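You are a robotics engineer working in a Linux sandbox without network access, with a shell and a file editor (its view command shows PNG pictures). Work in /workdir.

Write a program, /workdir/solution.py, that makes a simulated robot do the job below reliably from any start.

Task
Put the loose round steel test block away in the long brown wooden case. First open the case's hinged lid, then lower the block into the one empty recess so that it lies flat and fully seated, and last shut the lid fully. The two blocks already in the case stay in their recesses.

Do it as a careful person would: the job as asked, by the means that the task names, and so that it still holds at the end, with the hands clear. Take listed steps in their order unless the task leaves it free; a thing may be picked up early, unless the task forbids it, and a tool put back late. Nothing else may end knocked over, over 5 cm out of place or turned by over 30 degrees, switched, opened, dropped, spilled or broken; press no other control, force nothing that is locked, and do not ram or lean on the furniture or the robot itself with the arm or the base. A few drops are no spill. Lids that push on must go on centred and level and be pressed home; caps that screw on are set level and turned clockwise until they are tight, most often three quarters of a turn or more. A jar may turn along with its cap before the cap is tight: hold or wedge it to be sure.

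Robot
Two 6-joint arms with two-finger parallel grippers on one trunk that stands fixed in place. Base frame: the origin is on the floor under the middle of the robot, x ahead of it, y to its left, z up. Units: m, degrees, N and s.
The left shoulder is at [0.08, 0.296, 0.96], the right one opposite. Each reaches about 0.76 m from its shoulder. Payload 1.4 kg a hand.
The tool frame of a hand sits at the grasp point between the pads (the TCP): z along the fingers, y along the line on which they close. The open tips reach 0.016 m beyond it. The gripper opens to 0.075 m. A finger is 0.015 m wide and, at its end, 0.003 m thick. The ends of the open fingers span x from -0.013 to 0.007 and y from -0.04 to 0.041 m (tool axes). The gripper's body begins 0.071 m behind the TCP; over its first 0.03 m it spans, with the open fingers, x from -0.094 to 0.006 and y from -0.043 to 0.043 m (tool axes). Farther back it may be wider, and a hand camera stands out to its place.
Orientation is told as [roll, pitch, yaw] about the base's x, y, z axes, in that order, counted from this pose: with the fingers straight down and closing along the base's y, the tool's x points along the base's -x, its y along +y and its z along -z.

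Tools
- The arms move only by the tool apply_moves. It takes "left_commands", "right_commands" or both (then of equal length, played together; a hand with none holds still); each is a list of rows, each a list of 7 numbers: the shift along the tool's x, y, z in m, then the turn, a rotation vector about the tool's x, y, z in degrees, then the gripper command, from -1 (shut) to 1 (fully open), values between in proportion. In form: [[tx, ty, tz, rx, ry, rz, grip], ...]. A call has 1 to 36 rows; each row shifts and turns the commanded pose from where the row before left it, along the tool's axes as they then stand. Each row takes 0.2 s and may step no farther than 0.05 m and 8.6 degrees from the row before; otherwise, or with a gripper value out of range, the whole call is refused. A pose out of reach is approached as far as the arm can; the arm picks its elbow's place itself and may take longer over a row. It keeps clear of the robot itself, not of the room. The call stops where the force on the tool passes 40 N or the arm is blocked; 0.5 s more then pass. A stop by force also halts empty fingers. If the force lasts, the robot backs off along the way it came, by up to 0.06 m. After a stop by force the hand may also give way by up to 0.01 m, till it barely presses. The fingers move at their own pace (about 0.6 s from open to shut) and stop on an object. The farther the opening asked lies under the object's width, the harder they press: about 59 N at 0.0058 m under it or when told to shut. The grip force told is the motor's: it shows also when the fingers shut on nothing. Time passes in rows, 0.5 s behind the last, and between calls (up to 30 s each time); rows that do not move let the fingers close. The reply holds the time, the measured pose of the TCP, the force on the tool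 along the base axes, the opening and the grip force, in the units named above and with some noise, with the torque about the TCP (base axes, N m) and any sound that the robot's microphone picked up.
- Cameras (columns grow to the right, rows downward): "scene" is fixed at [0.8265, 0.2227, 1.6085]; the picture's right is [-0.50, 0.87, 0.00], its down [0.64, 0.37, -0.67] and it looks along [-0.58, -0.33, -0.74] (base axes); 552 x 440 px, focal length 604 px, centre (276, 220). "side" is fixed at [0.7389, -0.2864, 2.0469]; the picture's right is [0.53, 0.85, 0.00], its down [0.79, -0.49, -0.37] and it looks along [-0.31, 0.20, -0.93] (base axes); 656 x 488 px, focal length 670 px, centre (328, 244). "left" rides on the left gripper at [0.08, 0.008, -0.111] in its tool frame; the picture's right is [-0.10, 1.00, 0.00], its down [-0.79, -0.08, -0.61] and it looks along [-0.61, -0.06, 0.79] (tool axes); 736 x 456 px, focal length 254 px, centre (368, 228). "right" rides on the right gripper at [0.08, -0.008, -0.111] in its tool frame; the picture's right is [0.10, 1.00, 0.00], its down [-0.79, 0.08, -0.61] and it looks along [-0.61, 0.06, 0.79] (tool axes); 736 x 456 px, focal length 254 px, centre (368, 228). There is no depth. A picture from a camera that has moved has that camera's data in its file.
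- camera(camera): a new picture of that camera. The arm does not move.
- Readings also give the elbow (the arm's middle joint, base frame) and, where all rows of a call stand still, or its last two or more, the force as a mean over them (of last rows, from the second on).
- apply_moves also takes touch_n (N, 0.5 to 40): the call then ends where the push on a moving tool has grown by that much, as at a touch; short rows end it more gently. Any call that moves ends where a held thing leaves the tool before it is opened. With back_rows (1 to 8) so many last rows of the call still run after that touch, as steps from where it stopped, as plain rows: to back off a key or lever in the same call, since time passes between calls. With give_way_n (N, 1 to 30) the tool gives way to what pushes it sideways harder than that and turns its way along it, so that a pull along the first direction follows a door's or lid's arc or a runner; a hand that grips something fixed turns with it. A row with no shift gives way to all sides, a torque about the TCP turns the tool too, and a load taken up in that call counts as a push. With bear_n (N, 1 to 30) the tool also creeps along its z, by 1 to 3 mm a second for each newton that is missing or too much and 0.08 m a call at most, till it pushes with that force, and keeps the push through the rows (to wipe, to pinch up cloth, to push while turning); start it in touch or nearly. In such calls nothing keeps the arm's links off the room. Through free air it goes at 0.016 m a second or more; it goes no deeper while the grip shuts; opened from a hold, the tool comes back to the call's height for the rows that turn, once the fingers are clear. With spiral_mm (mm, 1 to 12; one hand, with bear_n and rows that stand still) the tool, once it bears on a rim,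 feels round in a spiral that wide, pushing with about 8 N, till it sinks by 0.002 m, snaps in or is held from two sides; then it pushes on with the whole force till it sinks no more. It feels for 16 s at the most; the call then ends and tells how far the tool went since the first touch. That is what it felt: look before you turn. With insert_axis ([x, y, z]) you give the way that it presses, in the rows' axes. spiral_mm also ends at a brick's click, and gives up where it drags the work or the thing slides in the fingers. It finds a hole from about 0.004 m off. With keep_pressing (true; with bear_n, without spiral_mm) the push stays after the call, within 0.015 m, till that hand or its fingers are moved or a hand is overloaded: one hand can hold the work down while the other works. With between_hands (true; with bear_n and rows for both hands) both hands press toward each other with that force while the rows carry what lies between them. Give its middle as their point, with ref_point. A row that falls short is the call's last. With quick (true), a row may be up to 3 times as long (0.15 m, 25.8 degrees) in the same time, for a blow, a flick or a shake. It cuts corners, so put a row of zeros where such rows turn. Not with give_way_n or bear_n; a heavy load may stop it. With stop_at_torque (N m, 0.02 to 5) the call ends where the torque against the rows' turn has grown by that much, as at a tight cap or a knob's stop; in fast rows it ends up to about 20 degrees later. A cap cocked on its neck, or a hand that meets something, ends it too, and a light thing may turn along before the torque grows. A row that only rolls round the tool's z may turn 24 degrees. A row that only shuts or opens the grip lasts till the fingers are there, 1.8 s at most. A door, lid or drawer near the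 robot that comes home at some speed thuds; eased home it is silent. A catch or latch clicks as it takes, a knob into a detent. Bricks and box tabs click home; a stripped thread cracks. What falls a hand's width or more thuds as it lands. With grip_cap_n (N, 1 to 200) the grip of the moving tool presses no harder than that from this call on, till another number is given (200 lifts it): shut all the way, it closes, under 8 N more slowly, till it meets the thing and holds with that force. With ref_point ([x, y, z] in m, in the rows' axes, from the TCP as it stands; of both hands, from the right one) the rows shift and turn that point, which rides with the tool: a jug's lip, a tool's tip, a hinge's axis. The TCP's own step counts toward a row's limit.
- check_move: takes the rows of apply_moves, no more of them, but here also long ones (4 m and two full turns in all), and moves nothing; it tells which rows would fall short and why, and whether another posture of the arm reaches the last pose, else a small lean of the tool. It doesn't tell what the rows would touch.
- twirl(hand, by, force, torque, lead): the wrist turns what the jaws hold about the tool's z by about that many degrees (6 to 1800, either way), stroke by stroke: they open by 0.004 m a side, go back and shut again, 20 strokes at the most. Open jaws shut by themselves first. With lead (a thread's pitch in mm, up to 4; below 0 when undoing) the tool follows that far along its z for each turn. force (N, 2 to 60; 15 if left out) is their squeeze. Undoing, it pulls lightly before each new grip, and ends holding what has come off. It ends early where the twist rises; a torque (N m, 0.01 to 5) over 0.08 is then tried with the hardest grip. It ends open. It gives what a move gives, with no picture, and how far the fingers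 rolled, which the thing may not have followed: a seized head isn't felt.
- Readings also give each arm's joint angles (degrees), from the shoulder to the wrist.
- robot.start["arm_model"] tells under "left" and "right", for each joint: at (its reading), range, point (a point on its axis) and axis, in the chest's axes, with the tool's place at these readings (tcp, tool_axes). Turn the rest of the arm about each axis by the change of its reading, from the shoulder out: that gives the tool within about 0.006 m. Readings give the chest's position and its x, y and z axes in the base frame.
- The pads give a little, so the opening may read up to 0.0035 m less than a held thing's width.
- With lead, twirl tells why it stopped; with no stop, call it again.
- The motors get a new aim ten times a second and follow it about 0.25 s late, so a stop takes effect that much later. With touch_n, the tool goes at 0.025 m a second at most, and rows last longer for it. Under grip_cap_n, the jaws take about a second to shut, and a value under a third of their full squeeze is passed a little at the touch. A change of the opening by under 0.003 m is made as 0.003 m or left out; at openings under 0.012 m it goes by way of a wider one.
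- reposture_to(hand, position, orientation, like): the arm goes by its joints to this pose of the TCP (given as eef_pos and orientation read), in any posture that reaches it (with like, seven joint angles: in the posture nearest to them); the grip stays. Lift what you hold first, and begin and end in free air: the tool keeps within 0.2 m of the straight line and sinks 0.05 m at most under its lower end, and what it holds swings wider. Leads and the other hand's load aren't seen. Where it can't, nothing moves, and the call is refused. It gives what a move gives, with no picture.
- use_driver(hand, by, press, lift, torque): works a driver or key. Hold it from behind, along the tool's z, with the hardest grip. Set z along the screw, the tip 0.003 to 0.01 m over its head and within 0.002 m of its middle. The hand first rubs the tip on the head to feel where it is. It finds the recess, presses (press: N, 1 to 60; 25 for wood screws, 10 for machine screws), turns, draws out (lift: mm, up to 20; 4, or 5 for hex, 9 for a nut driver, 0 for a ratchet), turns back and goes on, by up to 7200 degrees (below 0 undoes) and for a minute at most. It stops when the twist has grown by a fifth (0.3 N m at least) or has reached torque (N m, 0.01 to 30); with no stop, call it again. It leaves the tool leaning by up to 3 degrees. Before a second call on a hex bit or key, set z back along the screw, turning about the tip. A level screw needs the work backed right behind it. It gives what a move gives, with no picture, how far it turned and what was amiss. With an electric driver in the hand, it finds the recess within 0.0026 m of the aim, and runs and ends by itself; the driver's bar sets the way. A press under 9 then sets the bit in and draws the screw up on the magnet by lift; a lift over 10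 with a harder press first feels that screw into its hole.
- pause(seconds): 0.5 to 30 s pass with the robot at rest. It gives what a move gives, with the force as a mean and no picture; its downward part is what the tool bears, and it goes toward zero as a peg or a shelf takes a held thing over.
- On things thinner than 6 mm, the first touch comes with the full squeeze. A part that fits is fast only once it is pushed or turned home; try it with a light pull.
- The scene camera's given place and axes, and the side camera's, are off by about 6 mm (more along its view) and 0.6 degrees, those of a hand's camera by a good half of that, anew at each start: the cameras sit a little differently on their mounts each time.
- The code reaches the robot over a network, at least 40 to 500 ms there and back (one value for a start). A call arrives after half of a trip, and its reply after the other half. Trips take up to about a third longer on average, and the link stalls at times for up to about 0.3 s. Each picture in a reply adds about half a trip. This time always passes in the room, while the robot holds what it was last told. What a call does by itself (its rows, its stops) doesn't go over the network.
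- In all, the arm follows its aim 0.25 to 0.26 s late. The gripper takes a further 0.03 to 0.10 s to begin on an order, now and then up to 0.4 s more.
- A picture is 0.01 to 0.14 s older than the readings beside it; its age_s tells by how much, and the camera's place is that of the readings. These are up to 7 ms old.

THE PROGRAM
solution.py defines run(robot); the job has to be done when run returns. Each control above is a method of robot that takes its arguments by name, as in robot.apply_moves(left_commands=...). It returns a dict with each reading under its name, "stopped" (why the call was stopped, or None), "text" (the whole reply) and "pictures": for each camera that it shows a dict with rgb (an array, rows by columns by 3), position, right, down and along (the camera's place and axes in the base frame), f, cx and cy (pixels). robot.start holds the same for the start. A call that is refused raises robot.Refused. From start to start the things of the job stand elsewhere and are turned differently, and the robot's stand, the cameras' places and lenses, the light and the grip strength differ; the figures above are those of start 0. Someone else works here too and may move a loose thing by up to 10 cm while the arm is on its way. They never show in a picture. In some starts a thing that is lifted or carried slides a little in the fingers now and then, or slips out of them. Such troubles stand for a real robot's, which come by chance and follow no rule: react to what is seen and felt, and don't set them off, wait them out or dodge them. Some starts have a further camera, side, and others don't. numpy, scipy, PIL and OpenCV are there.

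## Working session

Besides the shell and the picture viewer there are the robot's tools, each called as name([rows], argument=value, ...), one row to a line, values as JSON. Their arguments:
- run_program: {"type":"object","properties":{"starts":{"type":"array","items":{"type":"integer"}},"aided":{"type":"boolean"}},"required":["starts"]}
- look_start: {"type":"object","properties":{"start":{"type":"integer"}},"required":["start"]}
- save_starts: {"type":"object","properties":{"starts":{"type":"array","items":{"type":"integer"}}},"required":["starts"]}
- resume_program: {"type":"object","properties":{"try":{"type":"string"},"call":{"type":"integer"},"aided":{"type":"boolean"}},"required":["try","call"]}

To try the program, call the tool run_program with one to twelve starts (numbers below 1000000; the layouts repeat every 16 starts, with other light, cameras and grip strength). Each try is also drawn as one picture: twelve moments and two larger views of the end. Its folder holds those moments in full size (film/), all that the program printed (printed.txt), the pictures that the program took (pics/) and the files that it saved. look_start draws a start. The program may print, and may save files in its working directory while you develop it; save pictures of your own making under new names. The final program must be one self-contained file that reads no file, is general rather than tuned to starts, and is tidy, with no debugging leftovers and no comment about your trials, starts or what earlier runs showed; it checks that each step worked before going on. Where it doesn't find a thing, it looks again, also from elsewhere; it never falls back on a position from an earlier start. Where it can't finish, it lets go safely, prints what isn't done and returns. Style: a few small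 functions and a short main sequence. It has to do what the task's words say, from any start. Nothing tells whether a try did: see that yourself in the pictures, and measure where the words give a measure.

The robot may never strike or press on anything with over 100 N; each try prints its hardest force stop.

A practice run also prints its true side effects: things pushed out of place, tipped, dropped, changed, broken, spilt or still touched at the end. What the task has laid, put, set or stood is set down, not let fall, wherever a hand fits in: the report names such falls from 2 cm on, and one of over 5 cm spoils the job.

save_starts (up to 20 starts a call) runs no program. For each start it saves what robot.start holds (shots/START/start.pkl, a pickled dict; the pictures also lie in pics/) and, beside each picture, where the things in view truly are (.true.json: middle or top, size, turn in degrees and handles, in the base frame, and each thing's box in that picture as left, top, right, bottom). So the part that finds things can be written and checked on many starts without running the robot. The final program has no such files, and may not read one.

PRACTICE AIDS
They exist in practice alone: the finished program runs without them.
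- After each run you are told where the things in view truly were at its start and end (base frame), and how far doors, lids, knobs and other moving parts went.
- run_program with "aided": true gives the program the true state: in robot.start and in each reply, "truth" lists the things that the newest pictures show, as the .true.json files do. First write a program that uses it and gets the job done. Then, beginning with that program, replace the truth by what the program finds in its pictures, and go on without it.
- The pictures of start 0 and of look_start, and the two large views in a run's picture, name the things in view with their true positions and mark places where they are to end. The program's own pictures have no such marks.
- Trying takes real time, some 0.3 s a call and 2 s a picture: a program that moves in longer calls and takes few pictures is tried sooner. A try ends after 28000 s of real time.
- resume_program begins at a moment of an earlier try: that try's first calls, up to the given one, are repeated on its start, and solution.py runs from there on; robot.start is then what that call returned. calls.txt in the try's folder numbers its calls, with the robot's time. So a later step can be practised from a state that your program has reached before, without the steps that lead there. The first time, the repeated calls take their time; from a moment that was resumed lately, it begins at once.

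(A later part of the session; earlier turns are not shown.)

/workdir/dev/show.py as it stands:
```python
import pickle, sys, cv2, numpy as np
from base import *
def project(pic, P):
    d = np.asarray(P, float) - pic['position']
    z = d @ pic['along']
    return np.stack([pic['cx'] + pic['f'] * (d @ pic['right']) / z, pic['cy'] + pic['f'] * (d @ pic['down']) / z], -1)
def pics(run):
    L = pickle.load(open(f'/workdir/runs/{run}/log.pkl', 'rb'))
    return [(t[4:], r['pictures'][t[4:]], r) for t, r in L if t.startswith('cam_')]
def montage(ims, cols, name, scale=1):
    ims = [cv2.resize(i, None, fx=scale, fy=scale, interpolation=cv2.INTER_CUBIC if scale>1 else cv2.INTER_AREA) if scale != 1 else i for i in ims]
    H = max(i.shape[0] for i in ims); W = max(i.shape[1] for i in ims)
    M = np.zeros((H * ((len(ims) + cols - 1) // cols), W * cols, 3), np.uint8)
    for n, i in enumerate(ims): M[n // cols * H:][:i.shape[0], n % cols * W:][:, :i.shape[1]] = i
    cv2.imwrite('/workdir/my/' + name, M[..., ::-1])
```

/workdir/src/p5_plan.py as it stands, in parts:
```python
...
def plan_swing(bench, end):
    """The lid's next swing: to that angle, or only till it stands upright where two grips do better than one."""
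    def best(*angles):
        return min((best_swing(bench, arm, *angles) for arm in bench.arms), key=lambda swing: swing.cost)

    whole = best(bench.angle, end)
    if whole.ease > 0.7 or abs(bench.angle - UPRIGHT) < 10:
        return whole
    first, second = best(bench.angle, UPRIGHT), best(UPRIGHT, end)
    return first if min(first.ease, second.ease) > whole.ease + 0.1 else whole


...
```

run_program(starts=[730,746,762,709,741,708])

```text
start 730: the program ran to its end; ended at 444 s after 162 calls; force stops 0; side effects: none; picture: runs/047_start730/film.png
truly, at the start (base frame, m): block case lid middle [0.553, -0.11, 0.828], turned to -0.0 degrees (shut 0.0, open 105.0); middle range test block middle [0.454, 0.065, 0.806], turned -63.0 degrees; block case top [0.553, -0.11, 0.807], turned 25.0 degrees; load lever middle [0.516, 0.211, 0.942], turned to -0.0 degrees (shut 0.0, open 60.0); handwheel middle [0.475, 0.35, 1.009], turned to -0.0 degrees (shut -1350.0, open 1560.0); test block case middle [0.553, -0.11, 0.808], turned 25.0 degrees; anvil middle [0.478, 0.35, 1.129], slid to -0.0 (shut -0.03, open 0.035)
truly, at the end (base frame, m): block case lid middle [0.555, -0.108, 0.828], turned to -0.0 degrees (shut 0.0, open 105.0); block case top [0.555, -0.108, 0.807], turned 24.0 degrees; handwheel middle [0.475, 0.35, 1.009], turned to -0.0 degrees (shut -1350.0, open 1560.0); anvil middle [0.478, 0.35, 1.129], slid to -0.0 (shut -0.03, open 0.035); load lever middle [0.516, 0.211, 0.942], turned to -0.0 degrees (shut 0.0, open 60.0); test block case middle [0.555, -0.108, 0.808], turned 24.0 degrees
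truly, parts that move: block case lid turns from 0 (shut) to 105 (open) degrees: -0 at the start, -0 to 105 on the way, -0 at the end; load lever turns from 0 (shut) to 60 (open) degrees: -0 at the start, -0 to -0 on the way, -0 at the end; handwheel turns from -1350 (shut) to 1560 (open) degrees: -0 at the start, -0 to -0 on the way, -0 at the end; anvil slides from -30 (shut) to 35 (open) mm: -0 at the start, -0 to -0 on the way, -0 at the end
Trying again: stopped in row 34 (right hand): the held thing left the tool; the commanded pose is now the measured one
Trying again: the fingers missed the lid's tab
Trying again: the lid does not stand as expected
t 443.0

start 746: the program ran to its end; ended at 369 s after 161 calls; force stops 0; side effects: none; picture: runs/047_start746/film.png
truly, at the start (base frame, m): block case lid middle [0.553, -0.11, 0.828], turned to -0.0 degrees (shut 0.0, open 105.0); middle range test block middle [0.454, 0.065, 0.806], turned -63.0 degrees; block case top [0.553, -0.11, 0.807], turned 25.0 degrees; load lever middle [0.516, 0.211, 0.942], turned to -0.0 degrees (shut 0.0, open 60.0); handwheel middle [0.475, 0.35, 1.009], turned to -0.0 degrees (shut -1350.0, open 1560.0); test block case middle [0.553, -0.11, 0.808], turned 25.0 degrees; anvil middle [0.478, 0.35, 1.129], slid to -0.0 (shut -0.03, open 0.035)
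truly, at the end (base frame, m): block case lid middle [0.554, -0.11, 0.828], turned to -0.0 degrees (shut 0.0, open 105.0); block case top [0.554, -0.109, 0.807], turned 25.0 degrees; handwheel middle [0.475, 0.35, 1.009], turned to -0.0 degrees (shut -1350.0, open 1560.0); anvil middle [0.478, 0.35, 1.129], slid to -0.0 (shut -0.03, open 0.035); load lever middle [0.516, 0.211, 0.942], turned to -0.0 degrees (shut 0.0, open 60.0); test block case middle [0.554, -0.109, 0.808], turned 25.0 degrees
truly, parts that move: block case lid turns from 0 (shut) to 105 (open) degrees: -0 at the start, -0 to 105 on the way, -0 at the end; load lever turns from 0 (shut) to 60 (open) degrees: -0 at the start, -0 to -0 on the way, -0 at the end; handwheel turns from -1350 (shut) to 1560 (open) degrees: -0 at the start, -0 to -0 on the way, -0 at the end; anvil slides from -30 (shut) to 35 (open) mm: -0 at the start, -0 to -0 on the way, -0 at the end
Trying again: stopped in row 18 (right hand): the held thing left the tool; the commanded pose is now the measured one
Trying again: stopped in row 34 (right hand): the held thing left the tool; the commanded pose is now the measured one
Trying again: the fingers missed the lid's tab
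t 368.8

start 762: the program ran to its end; ended at 447 s after 179 calls; force stops 0; side effects: none; picture: runs/047_start762/film.png
truly, at the start (base frame, m): block case lid middle [0.553, -0.11, 0.828], turned to -0.0 degrees (shut 0.0, open 105.0); middle range test block middle [0.454, 0.065, 0.806], turned -63.0 degrees; block case top [0.553, -0.11, 0.807], turned 25.0 degrees; handwheel middle [0.475, 0.35, 1.009], turned to -0.0 degrees (shut -1350.0, open 1560.0); anvil middle [0.478, 0.35, 1.129], slid to -0.0 (shut -0.03, open 0.035); load lever middle [0.516, 0.211, 0.942], turned to -0.0 degrees (shut 0.0, open 60.0); test block case middle [0.553, -0.11, 0.808], turned 25.0 degrees; hardness tester power switch middle [0.378, 0.293, 1.371], turned to 10.0 degrees (shut -10.0, open 10.0)
truly, at the end (base frame, m): block case lid middle [0.553, -0.11, 0.828], turned to -0.0 degrees (shut 0.0, open 105.0); block case top [0.553, -0.109, 0.807], turned 25.0 degrees; handwheel middle [0.475, 0.35, 1.009], turned to -0.0 degrees (shut -1350.0, open 1560.0); anvil middle [0.478, 0.35, 1.129], slid to -0.0 (shut -0.03, open 0.035); load lever middle [0.516, 0.211, 0.942], turned to -0.0 degrees (shut 0.0, open 60.0); hardness tester power switch middle [0.378, 0.293, 1.371], turned to 10.0 degrees (shut -10.0, open 10.0); test block case middle [0.553, -0.109, 0.808], turned 25.0 degrees
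truly, parts that move: block case lid turns from 0 (shut) to 105 (open) degrees: -0 at the start, -0 to 105 on the way, -0 at the end; handwheel turns from -1350 (shut) to 1560 (open) degrees: -0 at the start, -0 to -0 on the way, -0 at the end; anvil slides from -30 (shut) to 35 (open) mm: -0 at the start, -0 to -0 on the way, -0 at the end; load lever turns from 0 (shut) to 60 (open) degrees: -0 at the start, -0 to -0 on the way, -0 at the end; hardness tester power switch turns from -10 (shut) to 10 (open) degrees: 10 at the start, 10 to 10 on the way, 10 at the end
Trying again: the lid does not stand as expected
t 447.0

start 709: the program ran to its end; ended at 234 s after 89 calls; force stops 0; side effects: none; picture: runs/047_start709/film.png
truly, at the start (base frame, m): block case lid middle [0.631, 0.015, 0.828], turned to -0.0 degrees (shut 0.0, open 105.0); middle range test block middle [0.441, -0.043, 0.806], turned 119.0 degrees; block case top [0.631, 0.015, 0.807], turned -143.0 degrees; load lever middle [0.516, 0.211, 0.942], turned to -0.0 degrees (shut 0.0, open 60.0); handwheel middle [0.475, 0.35, 1.009], turned to -0.0 degrees (shut -1350.0, open 1560.0); anvil middle [0.478, 0.35, 1.129], slid to -0.0 (shut -0.03, open 0.035); diamond indenter middle [0.478, 0.35, 1.256], slid to -0.0 (shut 0.0, open 0.005); test block case middle [0.631, 0.015, 0.808], turned -143.0 degrees; load dial middle [0.5, 0.222, 1.41], turned to 60.0 degrees (shut -60.0, open 60.0)
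truly, at the end (base frame, m): block case lid middle [0.631, 0.015, 0.828], turned to -0.0 degrees (shut 0.0, open 105.0); block case top [0.631, 0.015, 0.807], turned -143.0 degrees; handwheel middle [0.475, 0.35, 1.009], turned to -0.0 degrees (shut -1350.0, open 1560.0); anvil middle [0.478, 0.35, 1.129], slid to -0.0 (shut -0.03, open 0.035); load lever middle [0.516, 0.211, 0.942], turned to -0.0 degrees (shut 0.0, open 60.0); diamond indenter middle [0.478, 0.35, 1.256], slid to -0.0 (shut 0.0, open 0.005)
truly, parts that move: block case lid turns from 0 (shut) to 105 (open) degrees: -0 at the start, -0 to 105 on the way, -0 at the end; load lever turns from 0 (shut) to 60 (open) degrees: -0 at the start, -0 to -0 on the way, -0 at the end; handwheel turns from -1350 (shut) to 1560 (open) degrees: -0 at the start, -0 to -0 on the way, -0 at the end; anvil slides from -30 (shut) to 35 (open) mm: -0 at the start, -0 to -0 on the way, -0 at the end; diamond indenter slides from 0 (shut) to 5 (open) mm: -0 at the start, -0 to -0 on the way, -0 at the end; load dial turns from -60 (shut) to 60 (open) degrees: 60 at the start, 60 to 60 on the way, 60 at the end
Trying again: stopped in row 28 (left hand): the held thing left the tool; the commanded pose is now the measured one
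t 233.5

start 741: the program ran to its end; ended at 235 s after 87 calls; force stops 0; side effects: none; picture: runs/047_start741/film.png
truly, at the start (base frame, m): block case lid middle [0.631, 0.015, 0.828], turned to -0.0 degrees (shut 0.0, open 105.0); middle range test block middle [0.441, -0.043, 0.806], turned 119.0 degrees; block case top [0.631, 0.015, 0.807], turned -143.0 degrees; load lever middle [0.516, 0.211, 0.942], turned to -0.0 degrees (shut 0.0, open 60.0); handwheel middle [0.475, 0.35, 1.009], turned to -0.0 degrees (shut -1350.0, open 1560.0); anvil middle [0.478, 0.35, 1.129], slid to -0.0 (shut -0.03, open 0.035); test block case middle [0.631, 0.015, 0.808], turned -143.0 degrees
truly, at the end (base frame, m): block case lid middle [0.63, 0.016, 0.828], turned to -0.0 degrees (shut 0.0, open 105.0); block case top [0.63, 0.016, 0.807], turned -143.0 degrees; handwheel middle [0.475, 0.35, 1.009], turned to -0.0 degrees (shut -1350.0, open 1560.0); load lever middle [0.516, 0.211, 0.942], turned to -0.0 degrees (shut 0.0, open 60.0)
truly, parts that move: block case lid turns from 0 (shut) to 105 (open) degrees: -0 at the start, -0 to 105 on the way, -0 at the end; load lever turns from 0 (shut) to 60 (open) degrees: -0 at the start, -0 to -0 on the way, -0 at the end; handwheel turns from -1350 (shut) to 1560 (open) degrees: -0 at the start, -0 to -0 on the way, -0 at the end; anvil slides from -30 (shut) to 35 (open) mm: -0 at the start, -0 to -0 on the way, -0 at the end
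Trying again: stopped in row 35 (left hand): the held thing left the tool; the commanded pose is now the measured one
Trying again: stopped in row 14 (left hand): the held thing left the tool; the commanded pose is now the measured one
t 233.6

start 708: the program ran to its end; ended at 215 s after 100 calls; force stops 0; side effects: none; picture: runs/047_start708/film.png
truly, at the start (base frame, m): block case lid middle [0.582, 0.173, 0.828], turned to -0.0 degrees (shut 0.0, open 105.0); middle range test block middle [0.358, 0.079, 0.806], turned 68.0 degrees; block case top [0.582, 0.173, 0.807], turned -70.0 degrees; load lever middle [0.466, 0.311, 0.942], turned to -0.0 degrees (shut 0.0, open 60.0); handwheel middle [0.424, 0.45, 1.009], turned to -0.0 degrees (shut -1350.0, open 1560.0); anvil middle [0.428, 0.45, 1.129], slid to -0.0 (shut -0.03, open 0.035); magnifying glass middle [0.67, -0.169, 0.809], turned 5.0 degrees; test block case middle [0.582, 0.173, 0.808], turned -70.0 degrees; load dial middle [0.45, 0.322, 1.41], turned to 60.0 degrees (shut -60.0, open 60.0)
truly, at the end (base frame, m): block case lid middle [0.582, 0.173, 0.828], turned to -0.0 degrees (shut 0.0, open 105.0); block case top [0.582, 0.173, 0.807], turned -70.0 degrees; handwheel middle [0.424, 0.45, 1.009], turned to -0.0 degrees (shut -1350.0, open 1560.0); load lever middle [0.466, 0.311, 0.942], turned to -0.0 degrees (shut 0.0, open 60.0); anvil middle [0.428, 0.45, 1.129], slid to -0.0 (shut -0.03, open 0.035); test block case middle [0.582, 0.173, 0.808], turned -70.0 degrees
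truly, parts that move: block case lid turns from 0 (shut) to 105 (open) degrees: -0 at the start, -0 to 105 on the way, -0 at the end; load lever turns from 0 (shut) to 60 (open) degrees: -0 at the start, -0 to -0 on the way, -0 at the end; handwheel turns from -1350 (shut) to 1560 (open) degrees: -0 at the start, -0 to -0 on the way, -0 at the end; anvil slides from -30 (shut) to 35 (open) mm: -0 at the start, -0 to -0 on the way, -0 at the end; load dial turns from -60 (shut) to 60 (open) degrees: 60 at the start, 60 to 60 on the way, 60 at the end; spare wall switch turns from 0 (shut) to 10 (open) degrees: -0 at the start, -0 to -0 on the way, -0 at the end
t 214.5
```

```bash
cd /workdir/src; python3 brief.py 047 S | cut -c1-700; python3 rep.py 047_start730 | grep -v plan_route | awk '/TROUBLE/{n++} n==1' | cut -c1-120 | head -24
```

```text
708(4): w0.34 | l0.91t45 | left 0.18 1.47 0.0 105.0 | #15 True [-1.2 -2.6] nb 1 1 | left 0.19 1.45 105.0 0.0
709(5): w-0.21 | l0.91t45 | left 3.06 0.2 0.0 105.0 | #15 True [ 0.7 -1. -0.1] nb 1 1 | left 2.81 0.33 105.0 0.0 | ~ | #21 T:LEFT
730(10): w-0.17 | r0.92t40 | right 2.79 0.73 0.0 105.0 | lid 86.0 | #7 T:LEFT | left 0.48 1.37 86.0 105.0 | #21 True [-1.8 -3.2 0.1] nb 1 2 | left 0.59 1.23 105.0 82.0 | lid 82.0 | right 2.62 0.87 82.0 0.0 | #32 T:the fingers missed the lid | right 2.71 0.84 82.0 0.0 | #35 T:the lid does not stand as  | right 2.52 0.92 74.0 0.0 | ~
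741(5): w0.32 | l0.79t45 | left 3.67 0.17 0.0 105.0 | #7 T:LEFT | #14c0.60 | #15 True [ 1.2 -1. -0. ] nb 1 1 | left 2.89 0.24 105.0 0.0 | ~ | #21 T:LEFT
746(10): w-0.42 | r0.91t45 | right 2.8 0.75 0.0 105.0 | ~ | #7 T:LEFT | right 2.79 0.72 0.0 105.0 | #13c0.56 | #13 T:LEFT | #21 True [-2.2 -2.4 -0. ] nb 1 0 | left 0.6 1.2 105.0 82.0 | lid 86.0 | right 2.77 0.81 86.0 0.0 | #32 T:the fingers missed the lid | right 2.77 0.81 86.0 0.0
762(10): w0.28 | r0.92t40 | right 2.17 0.91 0.0 82.0 | lid 82.0 | left 0.53 1.38 82.0 105.0 | #21 False [-5.1 -3.2 -0.1] nb 1 1 | #24 False [-6. -3.3 0.1] nb 1 2 | #30 True [0.9 1.7 0.1] nb 1 1 | left 0.53 1.4 105.0 82.0 | lid 90.0 | right 2.35 0.75 90.0 0.0 | #39 T:the lid does not stand as  | right 2.34 0.81 86.0 0.0 | ~
TROUBLE stopped in row 34 (right hand): the held thing left the tool; the commanded pose is now the measured one
  move 1 err [1.1 0.7 0.5] [ 0.6 -0.5  0.1] F [-2.8, -3.5, -1.3]
find_case [ 553.3 -105.    25.2] 82.0 0.71
find_block [459.7  65.    0. ] 0.95
plan_carry right 0.91 [ 553.3 -105.   807. ] tilt 45
plan_swing left 0.48 1.37 86.0 105.0
  grip 0.0499 0.1
 fit#10 case 0.91 n355 a90.0 [  3.  -22.2   9.3] [ 3.2 -2.6  0. ]
  move 4 err [-1.9  0.1 -2. ] [ 0.5  0.2 -0.2] F [-2.7, 3.7, 0.3]
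 fit#11 case 0.92 n444 a86.0 [-1.3 -0.9  1.7] [-0.7 -0.2  0.2]
  move 2 err [ 0.1 -0.   0.2] [-0.   0.1 -0.1] F [-1.0, 1.7, 0.7]
 fit#12 case 0.91 n428 a86.0 [ 0.5 -0.  -0.6] [-0.1 -0.1 -0. ]
  move 0 err [-0.3 -0.   0.8] [ 0.1  0.2 -0.1] F [-1.0, 1.7, 0.7]
  grip 0.0296 16.4
  grip 0.0447 0.1
 fit#13 case 0.92 n413 a105.0 [3.4 0.7 0.9] [1.2 0.4 0.2]
lid 105.0
  move 1 err [-0.6 -0.9  1.8] [ 0.1 -0.3 -0.4] F [0.2, -1.3, -4.0]
  move 1 err [0.4 0.1 2.1] [-0.2  0.  -0.1] F [5.8, -4.5, 0.1]
  move 1 err [-0.4 -0.  -1.1] [-0.1  0.  -0.1] F [-0.8, -0.7, -2.8]
find_case [ 555.8 -108.3   24.7] 105.0 0.77
find_block [ 552.3 -105.5    0. ] 0.21
find_block [ 489.5 -138.8    0. ] 1.0
find_block [621.3 -76.1   0. ] 1.0
```

```bash
cd /workdir/src; sed -i 's/if whole.ease > 0.7 or abs/if whole.ease > 0.8 or abs/' p5_plan.py; cat p[0-9]_*.py > ../solution.py; python3 unused.py ../solution.py; cp ../solution.py bak/final4.py; diff bak/final3.py bak/final4.py
```

```text
unused global run
120 0 1081
28c28,29
< TAB_WIDTH, UPRIGHT, OPEN = 0.03, 82.0, 105.0
---
> TAB_WIDTH = 0.03
> AJAR, UPRIGHT, OPEN = 66.0, 82.0, 105.0
32c33
< RESTS = (0.0, 7.0, 74.0, 78.0, UPRIGHT, 86.0, 90.0, OPEN)  # shut, propped on a block, held by friction, at the stop
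---
> RESTS = (0.0, 7.0, *np.arange(AJAR, 91, 4), OPEN)  # shut, propped on a block, held by friction, at the stop
61,62c62,63
< ROUGH = np.array([0.012, 0.012, 0.006, 2.5, 2.5, 3.5])
< FINE = np.array([0.004, 0.004, 0.004, 1.2, 1.2, 1.2])
---
> ROUGH = np.array([0.012, 0.012, 0.009, 3.0, 3.0, 3.5])
> FINE = np.array([0.004, 0.004, 0.005, 1.2, 1.2, 1.2])
336c337
<     for angle in (0.0, UPRIGHT, OPEN):
---
>     for angle in (0.0, AJAR, UPRIGHT, OPEN):
676c677
<     """The lid's next swing: to that angle, or only till it stands upright where the way needs a second grip."""
---
>     """The lid's next swing: to that angle, or only till it stands upright where two grips do better than one."""
681c682
<     if whole.ease > 0.1 or abs(bench.angle - UPRIGHT) < 10:
---
>     if whole.ease > 0.8 or abs(bench.angle - UPRIGHT) < 10:
1053c1054
<     if 0 < bench.angle < OPEN:
---
>     if 0 < bench.angle < AJAR:
```

run_program(starts=[768,769,770,771,772,773,774,775])

```text
start 768: the program ran to its end; ended at 192 s after 84 calls; force stops 0; side effects: none; picture: runs/048_start768/film.png
truly, at the start (base frame, m): block case lid middle [0.433, -0.206, 0.828], turned to -0.0 degrees (shut 0.0, open 105.0); middle range test block middle [0.406, 0.053, 0.806], turned -10.0 degrees; block case top [0.433, -0.206, 0.807], turned -6.0 degrees; load lever middle [0.466, 0.261, 0.942], turned to -0.0 degrees (shut 0.0, open 60.0); handwheel middle [0.425, 0.4, 1.009], turned to -0.0 degrees (shut -1350.0, open 1560.0); anvil middle [0.428, 0.4, 1.129], slid to -0.0 (shut -0.03, open 0.035); test block case middle [0.433, -0.206, 0.808], turned -6.0 degrees; magnifying glass middle [0.67, -0.33, 0.809], turned 5.0 degrees
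truly, at the end (base frame, m): block case lid middle [0.434, -0.206, 0.828], turned to -0.0 degrees (shut 0.0, open 105.0); middle range test block middle [0.433, -0.208, 0.813], turned 52.0 degrees; block case top [0.434, -0.206, 0.807], turned -6.0 degrees; handwheel middle [0.425, 0.4, 1.009], turned to -0.0 degrees (shut -1350.0, open 1560.0); load lever middle [0.466, 0.261, 0.942], turned to -0.0 degrees (shut 0.0, open 60.0); anvil middle [0.428, 0.4, 1.129], slid to -0.0 (shut -0.03, open 0.035); test block case middle [0.434, -0.206, 0.808], turned -6.0 degrees
truly, parts that move: block case lid turns from 0 (shut) to 105 (open) degrees: -0 at the start, -0 to 105 on the way, -0 at the end; load lever turns from 0 (shut) to 60 (open) degrees: -0 at the start, -0 to -0 on the way, -0 at the end; handwheel turns from -1350 (shut) to 1560 (open) degrees: -0 at the start, -0 to -0 on the way, -0 at the end; anvil slides from -30 (shut) to 35 (open) mm: -0 at the start, -0 to -0 on the way, -0 at the end

start 769: the program ran to its end; ended at 232 s after 97 calls; force stops 0; side effects: none; picture: runs/048_start769/film.png
truly, at the start (base frame, m): block case lid middle [0.569, -0.037, 0.828], turned to -0.0 degrees (shut 0.0, open 105.0); middle range test block middle [0.352, 0.025, 0.806], turned 111.0 degrees; block case top [0.569, -0.037, 0.807], turned -79.0 degrees; load lever middle [0.466, 0.261, 0.942], turned to -0.0 degrees (shut 0.0, open 60.0); handwheel middle [0.425, 0.4, 1.009], turned to -0.0 degrees (shut -1350.0, open 1560.0); anvil middle [0.428, 0.4, 1.129], slid to -0.0 (shut -0.03, open 0.035); test block case middle [0.569, -0.037, 0.808], turned -79.0 degrees; magnifying glass middle [0.63, -0.27, 0.809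], turned 5.0 degrees
truly, at the end (base frame, m): block case lid middle [0.569, -0.037, 0.828], turned to -0.0 degrees (shut 0.0, open 105.0); middle range test block middle [0.568, -0.038, 0.813], turned 89.0 degrees; block case top [0.569, -0.037, 0.807], turned -79.0 degrees; handwheel middle [0.425, 0.4, 1.009], turned to -0.0 degrees (shut -1350.0, open 1560.0); load lever middle [0.466, 0.261, 0.942], turned to -0.0 degrees (shut 0.0, open 60.0); anvil middle [0.428, 0.4, 1.129], slid to -0.0 (shut -0.03, open 0.035)
truly, parts that move: block case lid turns from 0 (shut) to 105 (open) degrees: -0 at the start, -0 to 105 on the way, -0 at the end; load lever turns from 0 (shut) to 60 (open) degrees: -0 at the start, -0 to -0 on the way, -0 at the end; handwheel turns from -1350 (shut) to 1560 (open) degrees: -0 at the start, -0 to -0 on the way, -0 at the end; anvil slides from -30 (shut) to 35 (open) mm: -0 at the start, -0 to -0 on the way, -0 at the end
Trying again: the block does not show as expected

start 770: the program ran to its end; ended at 389 s after 150 calls; force stops 0; side effects: none; picture: runs/048_start770/film.png
truly, at the start (base frame, m): block case lid middle [0.488, -0.13, 0.828], turned to -0.0 degrees (shut 0.0, open 105.0); middle range test block middle [0.581, 0.139, 0.806], turned 115.0 degrees; block case top [0.487, -0.131, 0.807], turned 130.0 degrees; test block case middle [0.487, -0.131, 0.808], turned 130.0 degrees; magnifying glass middle [0.531, -0.346, 0.809], turned -40.0 degrees
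truly, at the end (base frame, m): block case lid middle [0.487, -0.131, 0.828], turned to -0.0 degrees (shut 0.0, open 105.0); middle range test block middle [0.489, -0.128, 0.813], turned -38.0 degrees; block case top [0.487, -0.131, 0.807], turned 130.0 degrees; high range test block middle [0.438, -0.073, 0.813], turned 130.0 degrees; test block case middle [0.487, -0.131, 0.808], turned 130.0 degrees; low range test block middle [0.535, -0.189, 0.813], turned 130.0 degrees; magnifying glass middle [0.531, -0.346, 0.809], turned -40.0 degrees
truly, parts that move: block case lid turns from 0 (shut) to 105 (open) degrees: -0 at the start, -0 to 105 on the way, -0 at the end; load lever turns from 0 (shut) to 60 (open) degrees: -0 at the start, -0 to -0 on the way, -0 at the end; handwheel turns from -1350 (shut) to 1560 (open) degrees: -0 at the start, -0 to -0 on the way, -0 at the end
Trying again: the block does not show as expected

start 771: the program ran to its end; ended at 225 s after 82 calls; force stops 0; side effects: none; picture: runs/048_start771/film.png
truly, at the start (base frame, m): block case lid middle [0.492, -0.015, 0.828], turned to -0.0 degrees (shut 0.0, open 105.0); middle range test block middle [0.36, -0.046, 0.806], turned 9.0 degrees; block case top [0.492, -0.015, 0.807], turned -103.0 degrees; load lever middle [0.466, 0.161, 0.942], turned to -0.0 degrees (shut 0.0, open 60.0); handwheel middle [0.425, 0.3, 1.009], turned to -0.0 degrees (shut -1350.0, open 1560.0); anvil middle [0.428, 0.3, 1.129], slid to -0.0 (shut -0.03, open 0.035); test block case middle [0.492, -0.015, 0.808], turned -103.0 degrees
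truly, at the end (base frame, m): block case lid middle [0.492, -0.015, 0.828], turned to -0.0 degrees (shut 0.0, open 105.0); block case top [0.492, -0.015, 0.807], turned -103.0 degrees; handwheel middle [0.425, 0.3, 1.009], turned to -0.0 degrees (shut -1350.0, open 1560.0); anvil middle [0.428, 0.3, 1.129], slid to -0.0 (shut -0.03, open 0.035); load lever middle [0.466, 0.161, 0.942], turned to -0.0 degrees (shut 0.0, open 60.0)
truly, parts that move: block case lid turns from 0 (shut) to 105 (open) degrees: -0 at the start, -0 to 105 on the way, -0 at the end; load lever turns from 0 (shut) to 60 (open) degrees: -0 at the start, -0 to -0 on the way, -0 at the end; handwheel turns from -1350 (shut) to 1560 (open) degrees: -0 at the start, -0 to -0 on the way, -0 at the end; anvil slides from -30 (shut) to 35 (open) mm: -0 at the start, -0 to -0 on the way, -0 at the end

start 772: the program ran to its end; ended at 226 s after 100 calls; force stops 0; side effects: none; picture: runs/048_start772/film.png
truly, at the start (base frame, m): block case lid middle [0.582, 0.173, 0.828], turned to -0.0 degrees (shut 0.0, open 105.0); middle range test block middle [0.358, 0.079, 0.806], turned 68.0 degrees; block case top [0.582, 0.173, 0.807], turned -70.0 degrees; load lever middle [0.466, 0.311, 0.942], turned to -0.0 degrees (shut 0.0, open 60.0); handwheel middle [0.424, 0.45, 1.009], turned to -0.0 degrees (shut -1350.0, open 1560.0); anvil middle [0.428, 0.45, 1.129], slid to -0.0 (shut -0.03, open 0.035); magnifying glass middle [0.67, -0.169, 0.809], turned 5.0 degrees; test block case middle [0.582, 0.173, 0.808], turned -70.0 degrees
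truly, at the end (base frame, m): block case lid middle [0.582, 0.173, 0.828], turned to -0.0 degrees (shut 0.0, open 105.0); block case top [0.582, 0.173, 0.807], turned -70.0 degrees; load lever middle [0.466, 0.311, 0.942], turned to -0.0 degrees (shut 0.0, open 60.0); handwheel middle [0.424, 0.45, 1.009], turned to -0.0 degrees (shut -1350.0, open 1560.0); anvil middle [0.428, 0.45, 1.129], slid to -0.0 (shut -0.03, open 0.035); test block case middle [0.582, 0.173, 0.808], turned -70.0 degrees
truly, parts that move: block case lid turns from 0 (shut) to 105 (open) degrees: -0 at the start, -0 to 105 on the way, -0 at the end; load lever turns from 0 (shut) to 60 (open) degrees: -0 at the start, -0 to -0 on the way, -0 at the end; handwheel turns from -1350 (shut) to 1560 (open) degrees: -0 at the start, -0 to -0 on the way, -0 at the end; anvil slides from -30 (shut) to 35 (open) mm: -0 at the start, -0 to -0 on the way, -0 at the end; spare wall switch turns from 0 (shut) to 10 (open) degrees: -0 at the start, -0 to -0 on the way, -0 at the end
Trying again: the block does not show as expected
Trying again: stopped in row 21 (left hand): the held thing left the tool; the commanded pose is now the measured one

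start 773: the program ran to its end; ended at 238 s after 89 calls; force stops 0; side effects: none; picture: runs/048_start773/film.png
truly, at the start (base frame, m): block case lid middle [0.631, 0.015, 0.828], turned to -0.0 degrees (shut 0.0, open 105.0); middle range test block middle [0.441, -0.043, 0.806], turned 119.0 degrees; block case top [0.631, 0.015, 0.807], turned -143.0 degrees; load lever middle [0.516, 0.211, 0.942], turned to -0.0 degrees (shut 0.0, open 60.0); handwheel middle [0.475, 0.35, 1.009], turned to -0.0 degrees (shut -1350.0, open 1560.0); anvil middle [0.478, 0.35, 1.129], slid to -0.0 (shut -0.03, open 0.035); test block case middle [0.631, 0.015, 0.808], turned -143.0 degrees
truly, at the end (base frame, m): block case lid middle [0.631, 0.015, 0.828], turned to -0.0 degrees (shut 0.0, open 105.0); block case top [0.631, 0.015, 0.807], turned -143.0 degrees; handwheel middle [0.475, 0.35, 1.009], turned to -0.0 degrees (shut -1350.0, open 1560.0); anvil middle [0.478, 0.35, 1.129], slid to -0.0 (shut -0.03, open 0.035); load lever middle [0.516, 0.211, 0.942], turned to -0.0 degrees (shut 0.0, open 60.0)
truly, parts that move: block case lid turns from 0 (shut) to 105 (open) degrees: -0 at the start, -0 to 105 on the way, -0 at the end; load lever turns from 0 (shut) to 60 (open) degrees: -0 at the start, -0 to -0 on the way, -0 at the end; handwheel turns from -1350 (shut) to 1560 (open) degrees: -0 at the start, -0 to -0 on the way, -0 at the end; anvil slides from -30 (shut) to 35 (open) mm: -0 at the start, -0 to -0 on the way, -0 at the end
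Trying again: stopped in row 34 (left hand): the held thing left the tool; the commanded pose is now the measured one

start 774: the program ran to its end; ended at 201 s after 89 calls; force stops 0; side effects: none; picture: runs/048_start774/film.png
truly, at the start (base frame, m): block case lid middle [0.602, -0.068, 0.828], turned to -0.0 degrees (shut 0.0, open 105.0); middle range test block middle [0.389, 0.005, 0.806], turned -111.0 degrees; block case top [0.602, -0.068, 0.807], turned -31.0 degrees; load lever middle [0.516, 0.211, 0.942], turned to -0.0 degrees (shut 0.0, open 60.0); handwheel middle [0.475, 0.35, 1.009], turned to -0.0 degrees (shut -1350.0, open 1560.0); anvil middle [0.478, 0.35, 1.129], slid to -0.0 (shut -0.03, open 0.035); test block case middle [0.602, -0.068, 0.808], turned -31.0 degrees
truly, at the end (base frame, m): block case lid middle [0.602, -0.068, 0.828], turned to -0.0 degrees (shut 0.0, open 105.0); middle range test block middle [0.603, -0.067, 0.813], turned -82.0 degrees; block case top [0.602, -0.068, 0.807], turned -31.0 degrees; handwheel middle [0.475, 0.35, 1.009], turned to -0.0 degrees (shut -1350.0, open 1560.0); anvil middle [0.478, 0.35, 1.129], slid to -0.0 (shut -0.03, open 0.035); load lever middle [0.516, 0.211, 0.942], turned to -0.0 degrees (shut 0.0, open 60.0)
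truly, parts that move: block case lid turns from 0 (shut) to 105 (open) degrees: -0 at the start, -0 to 105 on the way, -0 at the end; load lever turns from 0 (shut) to 60 (open) degrees: -0 at the start, -0 to -0 on the way, -0 at the end; handwheel turns from -1350 (shut) to 1560 (open) degrees: -0 at the start, -0 to -0 on the way, -0 at the end; anvil slides from -30 (shut) to 35 (open) mm: -0 at the start, -0 to -0 on the way, -0 at the end; diamond indenter slides from 0 (shut) to 5 (open) mm: -0 at the start, -0 to -0 on the way, -0 at the end
Trying again: stopped in row 36 (right hand): the held thing left the tool; the commanded pose is now the measured one

start 775: the program ran to its end; ended at 232 s after 90 calls; force stops 0; side effects: none; picture: runs/048_start775/film.png
truly, at the start (base frame, m): block case lid middle [0.422, -0.196, 0.828], turned to -0.0 degrees (shut 0.0, open 105.0); middle range test block middle [0.409, -0.025, 0.806], turned -176.0 degrees; block case top [0.422, -0.196, 0.807], turned -4.0 degrees; handwheel middle [0.425, 0.35, 1.009], turned to -0.0 degrees (shut -1350.0, open 1560.0); anvil middle [0.428, 0.35, 1.129], slid to -0.0 (shut -0.03, open 0.035); test block case middle [0.422, -0.196, 0.808], turned -4.0 degrees; load lever middle [0.466, 0.211, 0.942], turned to -0.0 degrees (shut 0.0, open 60.0); water beaker middle [0.491, 0.716, 0.831], turned -138.0 degrees; bottle cap middle [0.497, 0.77, 0.888], turned -98.0 degrees; chrome electrolyte bottle middle [0.497, 0.77, 0.847], turned -98.0 degrees
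truly, at the end (base frame, m): block case lid middle [0.422, -0.196, 0.828], turned to -0.0 degrees (shut 0.0, open 105.0); middle range test block middle [0.421, -0.194, 0.813], turned -11.0 degrees; block case top [0.422, -0.196, 0.807], turned -4.0 degrees; handwheel middle [0.425, 0.35, 1.009], turned to -0.0 degrees (shut -1350.0, open 1560.0); anvil middle [0.428, 0.35, 1.129], slid to -0.0 (shut -0.03, open 0.035); load lever middle [0.466, 0.211, 0.942], turned to -0.0 degrees (shut 0.0, open 60.0); test block case middle [0.422, -0.196, 0.808], turned -4.0 degrees
truly, parts that move: block case lid turns from 0 (shut) to 105 (open) degrees: -0 at the start, -0 to 105 on the way, -0 at the end; handwheel turns from -1350 (shut) to 1560 (open) degrees: -0 at the start, -0 to -0 on the way, -0 at the end; anvil slides from -30 (shut) to 35 (open) mm: -0 at the start, -0 to -0 on the way, -0 at the end; load lever turns from 0 (shut) to 60 (open) degrees: -0 at the start, -0 to -0 on the way, -0 at the end
```

run_program(starts=[776,777,778,779,780,781,782,783])

```text
start 776: the program ran to its end; ended at 196 s after 84 calls; force stops 0; side effects: none; picture: runs/049_start776/film.png
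truly, at the start (base frame, m): block case lid middle [0.578, -0.047, 0.828], turned to -0.0 degrees (shut 0.0, open 105.0); middle range test block middle [0.392, 0.043, 0.806], turned 95.0 degrees; block case top [0.578, -0.047, 0.807], turned -42.0 degrees; load lever middle [0.466, 0.261, 0.942], turned to -0.0 degrees (shut 0.0, open 60.0); handwheel middle [0.425, 0.4, 1.009], turned to -0.0 degrees (shut -1350.0, open 1560.0); test block case middle [0.578, -0.047, 0.808], turned -42.0 degrees; anvil middle [0.428, 0.4, 1.129], slid to -0.0 (shut -0.03, open 0.035)
truly, at the end (base frame, m): block case lid middle [0.578, -0.047, 0.828], turned to -0.0 degrees (shut 0.0, open 105.0); middle range test block middle [0.577, -0.048, 0.813], turned 115.0 degrees; block case top [0.578, -0.047, 0.807], turned -41.0 degrees; handwheel middle [0.425, 0.4, 1.009], turned to -0.0 degrees (shut -1350.0, open 1560.0); load lever middle [0.466, 0.261, 0.942], turned to -0.0 degrees (shut 0.0, open 60.0); anvil middle [0.428, 0.4, 1.129], slid to -0.0 (shut -0.03, open 0.035)
truly, parts that move: block case lid turns from 0 (shut) to 105 (open) degrees: -0 at the start, -0 to 105 on the way, -0 at the end; load lever turns from 0 (shut) to 60 (open) degrees: -0 at the start, -0 to -0 on the way, -0 at the end; handwheel turns from -1350 (shut) to 1560 (open) degrees: -0 at the start, -0 to -0 on the way, -0 at the end; anvil slides from -30 (shut) to 35 (open) mm: -0 at the start, -0 to -0 on the way, -0 at the end; diamond indenter slides from 0 (shut) to 5 (open) mm: -0 at the start, -0 to -0 on the way, -0 at the end

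start 777: the program ran to its end; ended at 355 s after 134 calls; force stops 0; side effects: none; picture: runs/049_start777/film.png
truly, at the start (base frame, m): block case lid middle [0.517, -0.151, 0.828], turned to -0.0 degrees (shut 0.0, open 105.0); middle range test block middle [0.418, 0.01, 0.806], turned 40.0 degrees; block case top [0.517, -0.15, 0.807], turned 0.0 degrees; load lever middle [0.466, 0.261, 0.942], turned to -0.0 degrees (shut 0.0, open 60.0); handwheel middle [0.425, 0.4, 1.009], turned to -0.0 degrees (shut -1350.0, open 1560.0); anvil middle [0.428, 0.4, 1.129], slid to -0.0 (shut -0.03, open 0.035); test block case middle [0.517, -0.15, 0.808], turned 0.0 degrees
truly, at the end (base frame, m): block case lid middle [0.517, -0.15, 0.828], turned to -0.0 degrees (shut 0.0, open 105.0); middle range test block middle [0.519, -0.15, 0.813], turned -134.0 degrees; block case top [0.517, -0.15, 0.807], turned 0.0 degrees; handwheel middle [0.425, 0.4, 1.009], turned to -0.0 degrees (shut -1350.0, open 1560.0); load lever middle [0.466, 0.261, 0.942], turned to -0.0 degrees (shut 0.0, open 60.0); anvil middle [0.428, 0.4, 1.129], slid to -0.0 (shut -0.03, open 0.035); test block case middle [0.517, -0.15, 0.808], turned 0.0 degrees
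truly, parts that move: block case lid turns from 0 (shut) to 105 (open) degrees: -0 at the start, -0 to 105 on the way, -0 at the end; load lever turns from 0 (shut) to 60 (open) degrees: -0 at the start, -0 to -0 on the way, -0 at the end; handwheel turns from -1350 (shut) to 1560 (open) degrees: -0 at the start, -0 to -0 on the way, -0 at the end; anvil slides from -30 (shut) to 35 (open) mm: -0 at the start, -0 to -0 on the way, -0 at the end; diamond indenter slides from 0 (shut) to 5 (open) mm: -0 at the start, -0 to -0 on the way, -0 at the end

start 778: the program ran to its end; ended at 449 s after 192 calls; force stops 0; side effects: none; picture: runs/049_start778/film.png
truly, at the start (base frame, m): block case lid middle [0.553, -0.11, 0.828], turned to -0.0 degrees (shut 0.0, open 105.0); middle range test block middle [0.454, 0.065, 0.806], turned -63.0 degrees; block case top [0.553, -0.11, 0.807], turned 25.0 degrees; handwheel middle [0.475, 0.35, 1.009], turned to -0.0 degrees (shut -1350.0, open 1560.0); anvil middle [0.478, 0.35, 1.129], slid to -0.0 (shut -0.03, open 0.035); load lever middle [0.516, 0.211, 0.942], turned to -0.0 degrees (shut 0.0, open 60.0); test block case middle [0.553, -0.11, 0.808], turned 25.0 degrees; load dial middle [0.5, 0.222, 1.41], turned to 60.0 degrees (shut -60.0, open 60.0)
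truly, at the end (base frame, m): block case lid middle [0.555, -0.108, 0.828], turned to -0.0 degrees (shut 0.0, open 105.0); block case top [0.555, -0.108, 0.807], turned 25.0 degrees; handwheel middle [0.475, 0.35, 1.009], turned to -0.0 degrees (shut -1350.0, open 1560.0); anvil middle [0.478, 0.35, 1.129], slid to -0.0 (shut -0.03, open 0.035); load lever middle [0.516, 0.211, 0.942], turned to -0.0 degrees (shut 0.0, open 60.0); test block case middle [0.555, -0.108, 0.808], turned 25.0 degrees
truly, parts that move: block case lid turns from 0 (shut) to 105 (open) degrees: -0 at the start, -0 to 105 on the way, -0 at the end; handwheel turns from -1350 (shut) to 1560 (open) degrees: -0 at the start, -0 to -0 on the way, -0 at the end; anvil slides from -30 (shut) to 35 (open) mm: -0 at the start, -0 to -0 on the way, -0 at the end; load lever turns from 0 (shut) to 60 (open) degrees: -0 at the start, -0 to -0 on the way, -0 at the end; load dial turns from -60 (shut) to 60 (open) degrees: 60 at the start, 60 to 60 on the way, 60 at the end
Trying again: stopped in row 33 (right hand): the held thing left the tool; the commanded pose is now the measured one
Trying again: the fingers missed the lid's tab
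Trying again: the fingers missed the lid's tab
Trying again: the lid does not stand as expected
Trying again: stopped in row 5 (right hand): the held thing left the tool; the commanded pose is now the measured one

start 779: the program ran to its end; ended at 229 s after 92 calls; force stops 0; side effects: none; picture: runs/049_start779/film.png
truly, at the start (base frame, m): block case lid middle [0.555, 0.015, 0.828], turned to -0.0 degrees (shut 0.0, open 105.0); middle range test block middle [0.365, 0.116, 0.806], turned 15.0 degrees; block case top [0.555, 0.015, 0.807], turned -117.0 degrees; load lever middle [0.466, 0.261, 0.942], turned to -0.0 degrees (shut 0.0, open 60.0); handwheel middle [0.424, 0.4, 1.009], turned to -0.0 degrees (shut -1350.0, open 1560.0); anvil middle [0.428, 0.4, 1.129], slid to -0.0 (shut -0.03, open 0.035); magnifying glass middle [0.693, -0.27, 0.809], turned 5.0 degrees; test block case middle [0.555, 0.015, 0.808], turned -117.0 degrees
truly, at the end (base frame, m): block case lid middle [0.555, 0.015, 0.828], turned to -0.0 degrees (shut 0.0, open 105.0); block case top [0.555, 0.015, 0.807], turned -117.0 degrees; handwheel middle [0.424, 0.4, 1.009], turned to -0.0 degrees (shut -1350.0, open 1560.0); load lever middle [0.466, 0.261, 0.942], turned to -0.0 degrees (shut 0.0, open 60.0); anvil middle [0.428, 0.4, 1.129], slid to -0.0 (shut -0.03, open 0.035)
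truly, parts that move: block case lid turns from 0 (shut) to 105 (open) degrees: -0 at the start, -0 to 105 on the way, -0 at the end; load lever turns from 0 (shut) to 60 (open) degrees: -0 at the start, -0 to -0 on the way, -0 at the end; handwheel turns from -1350 (shut) to 1560 (open) degrees: -0 at the start, -0 to -0 on the way, -0 at the end; anvil slides from -30 (shut) to 35 (open) mm: -0 at the start, -0 to -0 on the way, -0 at the end

start 780: the program ran to its end; ended at 260 s after 100 calls; force stops 0; side effects: none; picture: runs/049_start780/film.png
truly, at the start (base frame, m): block case lid middle [0.55, -0.014, 0.828], turned to -0.0 degrees (shut 0.0, open 105.0); middle range test block middle [0.365, -0.027, 0.806], turned -127.0 degrees; block case top [0.55, -0.014, 0.807], turned -58.0 degrees; load lever middle [0.466, 0.161, 0.942], turned to -0.0 degrees (shut 0.0, open 60.0); handwheel middle [0.425, 0.3, 1.009], turned to -0.0 degrees (shut -1350.0, open 1560.0); anvil middle [0.428, 0.3, 1.129], slid to -0.0 (shut -0.03, open 0.035); hardness tester power switch middle [0.328, 0.243, 1.371], turned to 10.0 degrees (shut -10.0, open 10.0); test block case middle [0.55, -0.014, 0.808], turned -58.0 degrees; load dial middle [0.45, 0.172, 1.41], turned to 60.0 degrees (shut -60.0, open 60.0)
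truly, at the end (base frame, m): block case lid middle [0.55, -0.014, 0.828], turned to -0.0 degrees (shut 0.0, open 105.0); middle range test block middle [0.553, -0.014, 0.813], turned -137.0 degrees; block case top [0.55, -0.014, 0.807], turned -58.0 degrees; handwheel middle [0.425, 0.3, 1.009], turned to -0.0 degrees (shut -1350.0, open 1560.0); anvil middle [0.428, 0.3, 1.129], slid to -0.0 (shut -0.03, open 0.035); load lever middle [0.466, 0.161, 0.942], turned to -0.0 degrees (shut 0.0, open 60.0); hardness tester power switch middle [0.328, 0.243, 1.371], turned to 10.0 degrees (shut -10.0, open 10.0); waste beaker middle [0.485, 0.604, 0.831], turned -140.0 degrees
truly, parts that move: block case lid turns from 0 (shut) to 105 (open) degrees: -0 at the start, -0 to 105 on the way, -0 at the end; load lever turns from 0 (shut) to 60 (open) degrees: -0 at the start, -0 to -0 on the way, -0 at the end; handwheel turns from -1350 (shut) to 1560 (open) degrees: -0 at the start, -0 to -0 on the way, -0 at the end; anvil slides from -30 (shut) to 35 (open) mm: -0 at the start, -0 to -0 on the way, -0 at the end; hardness tester power switch turns from -10 (shut) to 10 (open) degrees: 10 at the start, 10 to 10 on the way, 10 at the end; load dial turns from -60 (shut) to 60 (open) degrees: 60 at the start, 60 to 60 on the way, 60 at the end

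start 781: the program ran to its end; ended at 354 s after 148 calls; force stops 0; side effects: none; picture: runs/049_start781/film.png
truly, at the start (base frame, m): block case lid middle [0.524, -0.083, 0.828], turned to -0.0 degrees (shut 0.0, open 105.0); middle range test block middle [0.431, 0.053, 0.806], turned 9.0 degrees; block case top [0.524, -0.082, 0.807], turned -6.0 degrees; load lever middle [0.466, 0.261, 0.942], turned to -0.0 degrees (shut 0.0, open 60.0); test block case middle [0.524, -0.082, 0.808], turned -6.0 degrees; handwheel middle [0.425, 0.4, 1.009], turned to -0.0 degrees (shut -1350.0, open 1560.0); anvil middle [0.428, 0.4, 1.129], slid to -0.0 (shut -0.03, open 0.035)
truly, at the end (base frame, m): block case lid middle [0.524, -0.082, 0.828], turned to -0.0 degrees (shut 0.0, open 105.0); middle range test block middle [0.523, -0.082, 0.813], turned 132.0 degrees; block case top [0.524, -0.082, 0.807], turned -6.0 degrees; load lever middle [0.466, 0.261, 0.942], turned to -0.0 degrees (shut 0.0, open 60.0); test block case middle [0.524, -0.082, 0.808], turned -6.0 degrees
truly, parts that move: block case lid turns from 0 (shut) to 105 (open) degrees: -0 at the start, -0 to 105 on the way, -0 at the end; load lever turns from 0 (shut) to 60 (open) degrees: -0 at the start, -0 to -0 on the way, -0 at the end; handwheel turns from -1350 (shut) to 1560 (open) degrees: -0 at the start, -0 to -0 on the way, -0 at the end; anvil slides from -30 (shut) to 35 (open) mm: -0 at the start, -0 to -0 on the way, -0 at the end
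Trying again: the block does not show as expected
Trying again: stopped in row 3 (left hand): the held thing left the tool; the commanded pose is now the measured one

start 782: the program ran to its end; ended at 320 s after 110 calls; force stops 0; side effects: none; picture: runs/049_start782/film.png
truly, at the start (base frame, m): block case lid middle [0.507, -0.049, 0.828], turned to -0.0 degrees (shut 0.0, open 105.0); middle range test block middle [0.442, 0.158, 0.806], turned -87.0 degrees; block case top [0.507, -0.049, 0.807], turned 177.0 degrees; test block case middle [0.507, -0.049, 0.808], turned 177.0 degrees; load lever middle [0.516, 0.311, 0.942], turned to -0.0 degrees (shut 0.0, open 60.0); handwheel middle [0.475, 0.45, 1.009], turned to -0.0 degrees (shut -1350.0, open 1560.0); anvil middle [0.478, 0.45, 1.129], slid to -0.0 (shut -0.03, open 0.035)
truly, at the end (base frame, m): block case lid middle [0.507, -0.049, 0.828], turned to -0.0 degrees (shut 0.0, open 105.0); block case top [0.507, -0.049, 0.807], turned 177.0 degrees; handwheel middle [0.475, 0.45, 1.009], turned to -0.0 degrees (shut -1350.0, open 1560.0); load lever middle [0.516, 0.311, 0.942], turned to -0.0 degrees (shut 0.0, open 60.0); test block case middle [0.507, -0.049, 0.808], turned 177.0 degrees
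truly, parts that move: block case lid turns from 0 (shut) to 105 (open) degrees: -0 at the start, -0 to 105 on the way, -0 at the end; load lever turns from 0 (shut) to 60 (open) degrees: -0 at the start, -0 to -0 on the way, -0 at the end; handwheel turns from -1350 (shut) to 1560 (open) degrees: -0 at the start, -0 to -0 on the way, -0 at the end; anvil slides from -30 (shut) to 35 (open) mm: -0 at the start, -0 to -0 on the way, -0 at the end

start 783: the program ran to its end; ended at 283 s after 119 calls; force stops 0; side effects: none; picture: runs/049_start783/film.png
truly, at the start (base frame, m): block case lid middle [0.576, 0.032, 0.828], turned to -0.0 degrees (shut 0.0, open 105.0); middle range test block middle [0.373, -0.143, 0.806], turned -22.0 degrees; block case top [0.576, 0.032, 0.807], turned -37.0 degrees; load lever middle [0.466, 0.261, 0.942], turned to -0.0 degrees (shut 0.0, open 60.0); handwheel middle [0.425, 0.4, 1.009], turned to -0.0 degrees (shut -1350.0, open 1560.0); anvil middle [0.428, 0.4, 1.129], slid to -0.0 (shut -0.03, open 0.035); test block case middle [0.576, 0.032, 0.808], turned -37.0 degrees
truly, at the end (base frame, m): block case lid middle [0.576, 0.032, 0.828], turned to -0.0 degrees (shut 0.0, open 105.0); middle range test block middle [0.574, 0.032, 0.813], turned 5.0 degrees; block case top [0.576, 0.032, 0.807], turned -37.0 degrees; handwheel middle [0.425, 0.4, 1.009], turned to -0.0 degrees (shut -1350.0, open 1560.0); load lever middle [0.466, 0.261, 0.942], turned to -0.0 degrees (shut 0.0, open 60.0); anvil middle [0.428, 0.4, 1.129], slid to -0.0 (shut -0.03, open 0.035)
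truly, parts that move: block case lid turns from 0 (shut) to 105 (open) degrees: -0 at the start, -0 to 105 on the way, -0 at the end; load lever turns from 0 (shut) to 60 (open) degrees: -0 at the start, -0 to -0 on the way, -0 at the end; handwheel turns from -1350 (shut) to 1560 (open) degrees: -0 at the start, -0 to -0 on the way, -0 at the end; anvil slides from -30 (shut) to 35 (open) mm: -0 at the start, -0 to -0 on the way, -0 at the end; diamond indenter slides from 0 (shut) to 5 (open) mm: -0 at the start, -0 to -0 on the way, -0 at the end
Trying again: stopped in row 11 (right hand): the held thing left the tool; the commanded pose is now the measured one
Trying again: stopped in row 3 (right hand): the held thing left the tool; the commanded pose is now the measured one
```

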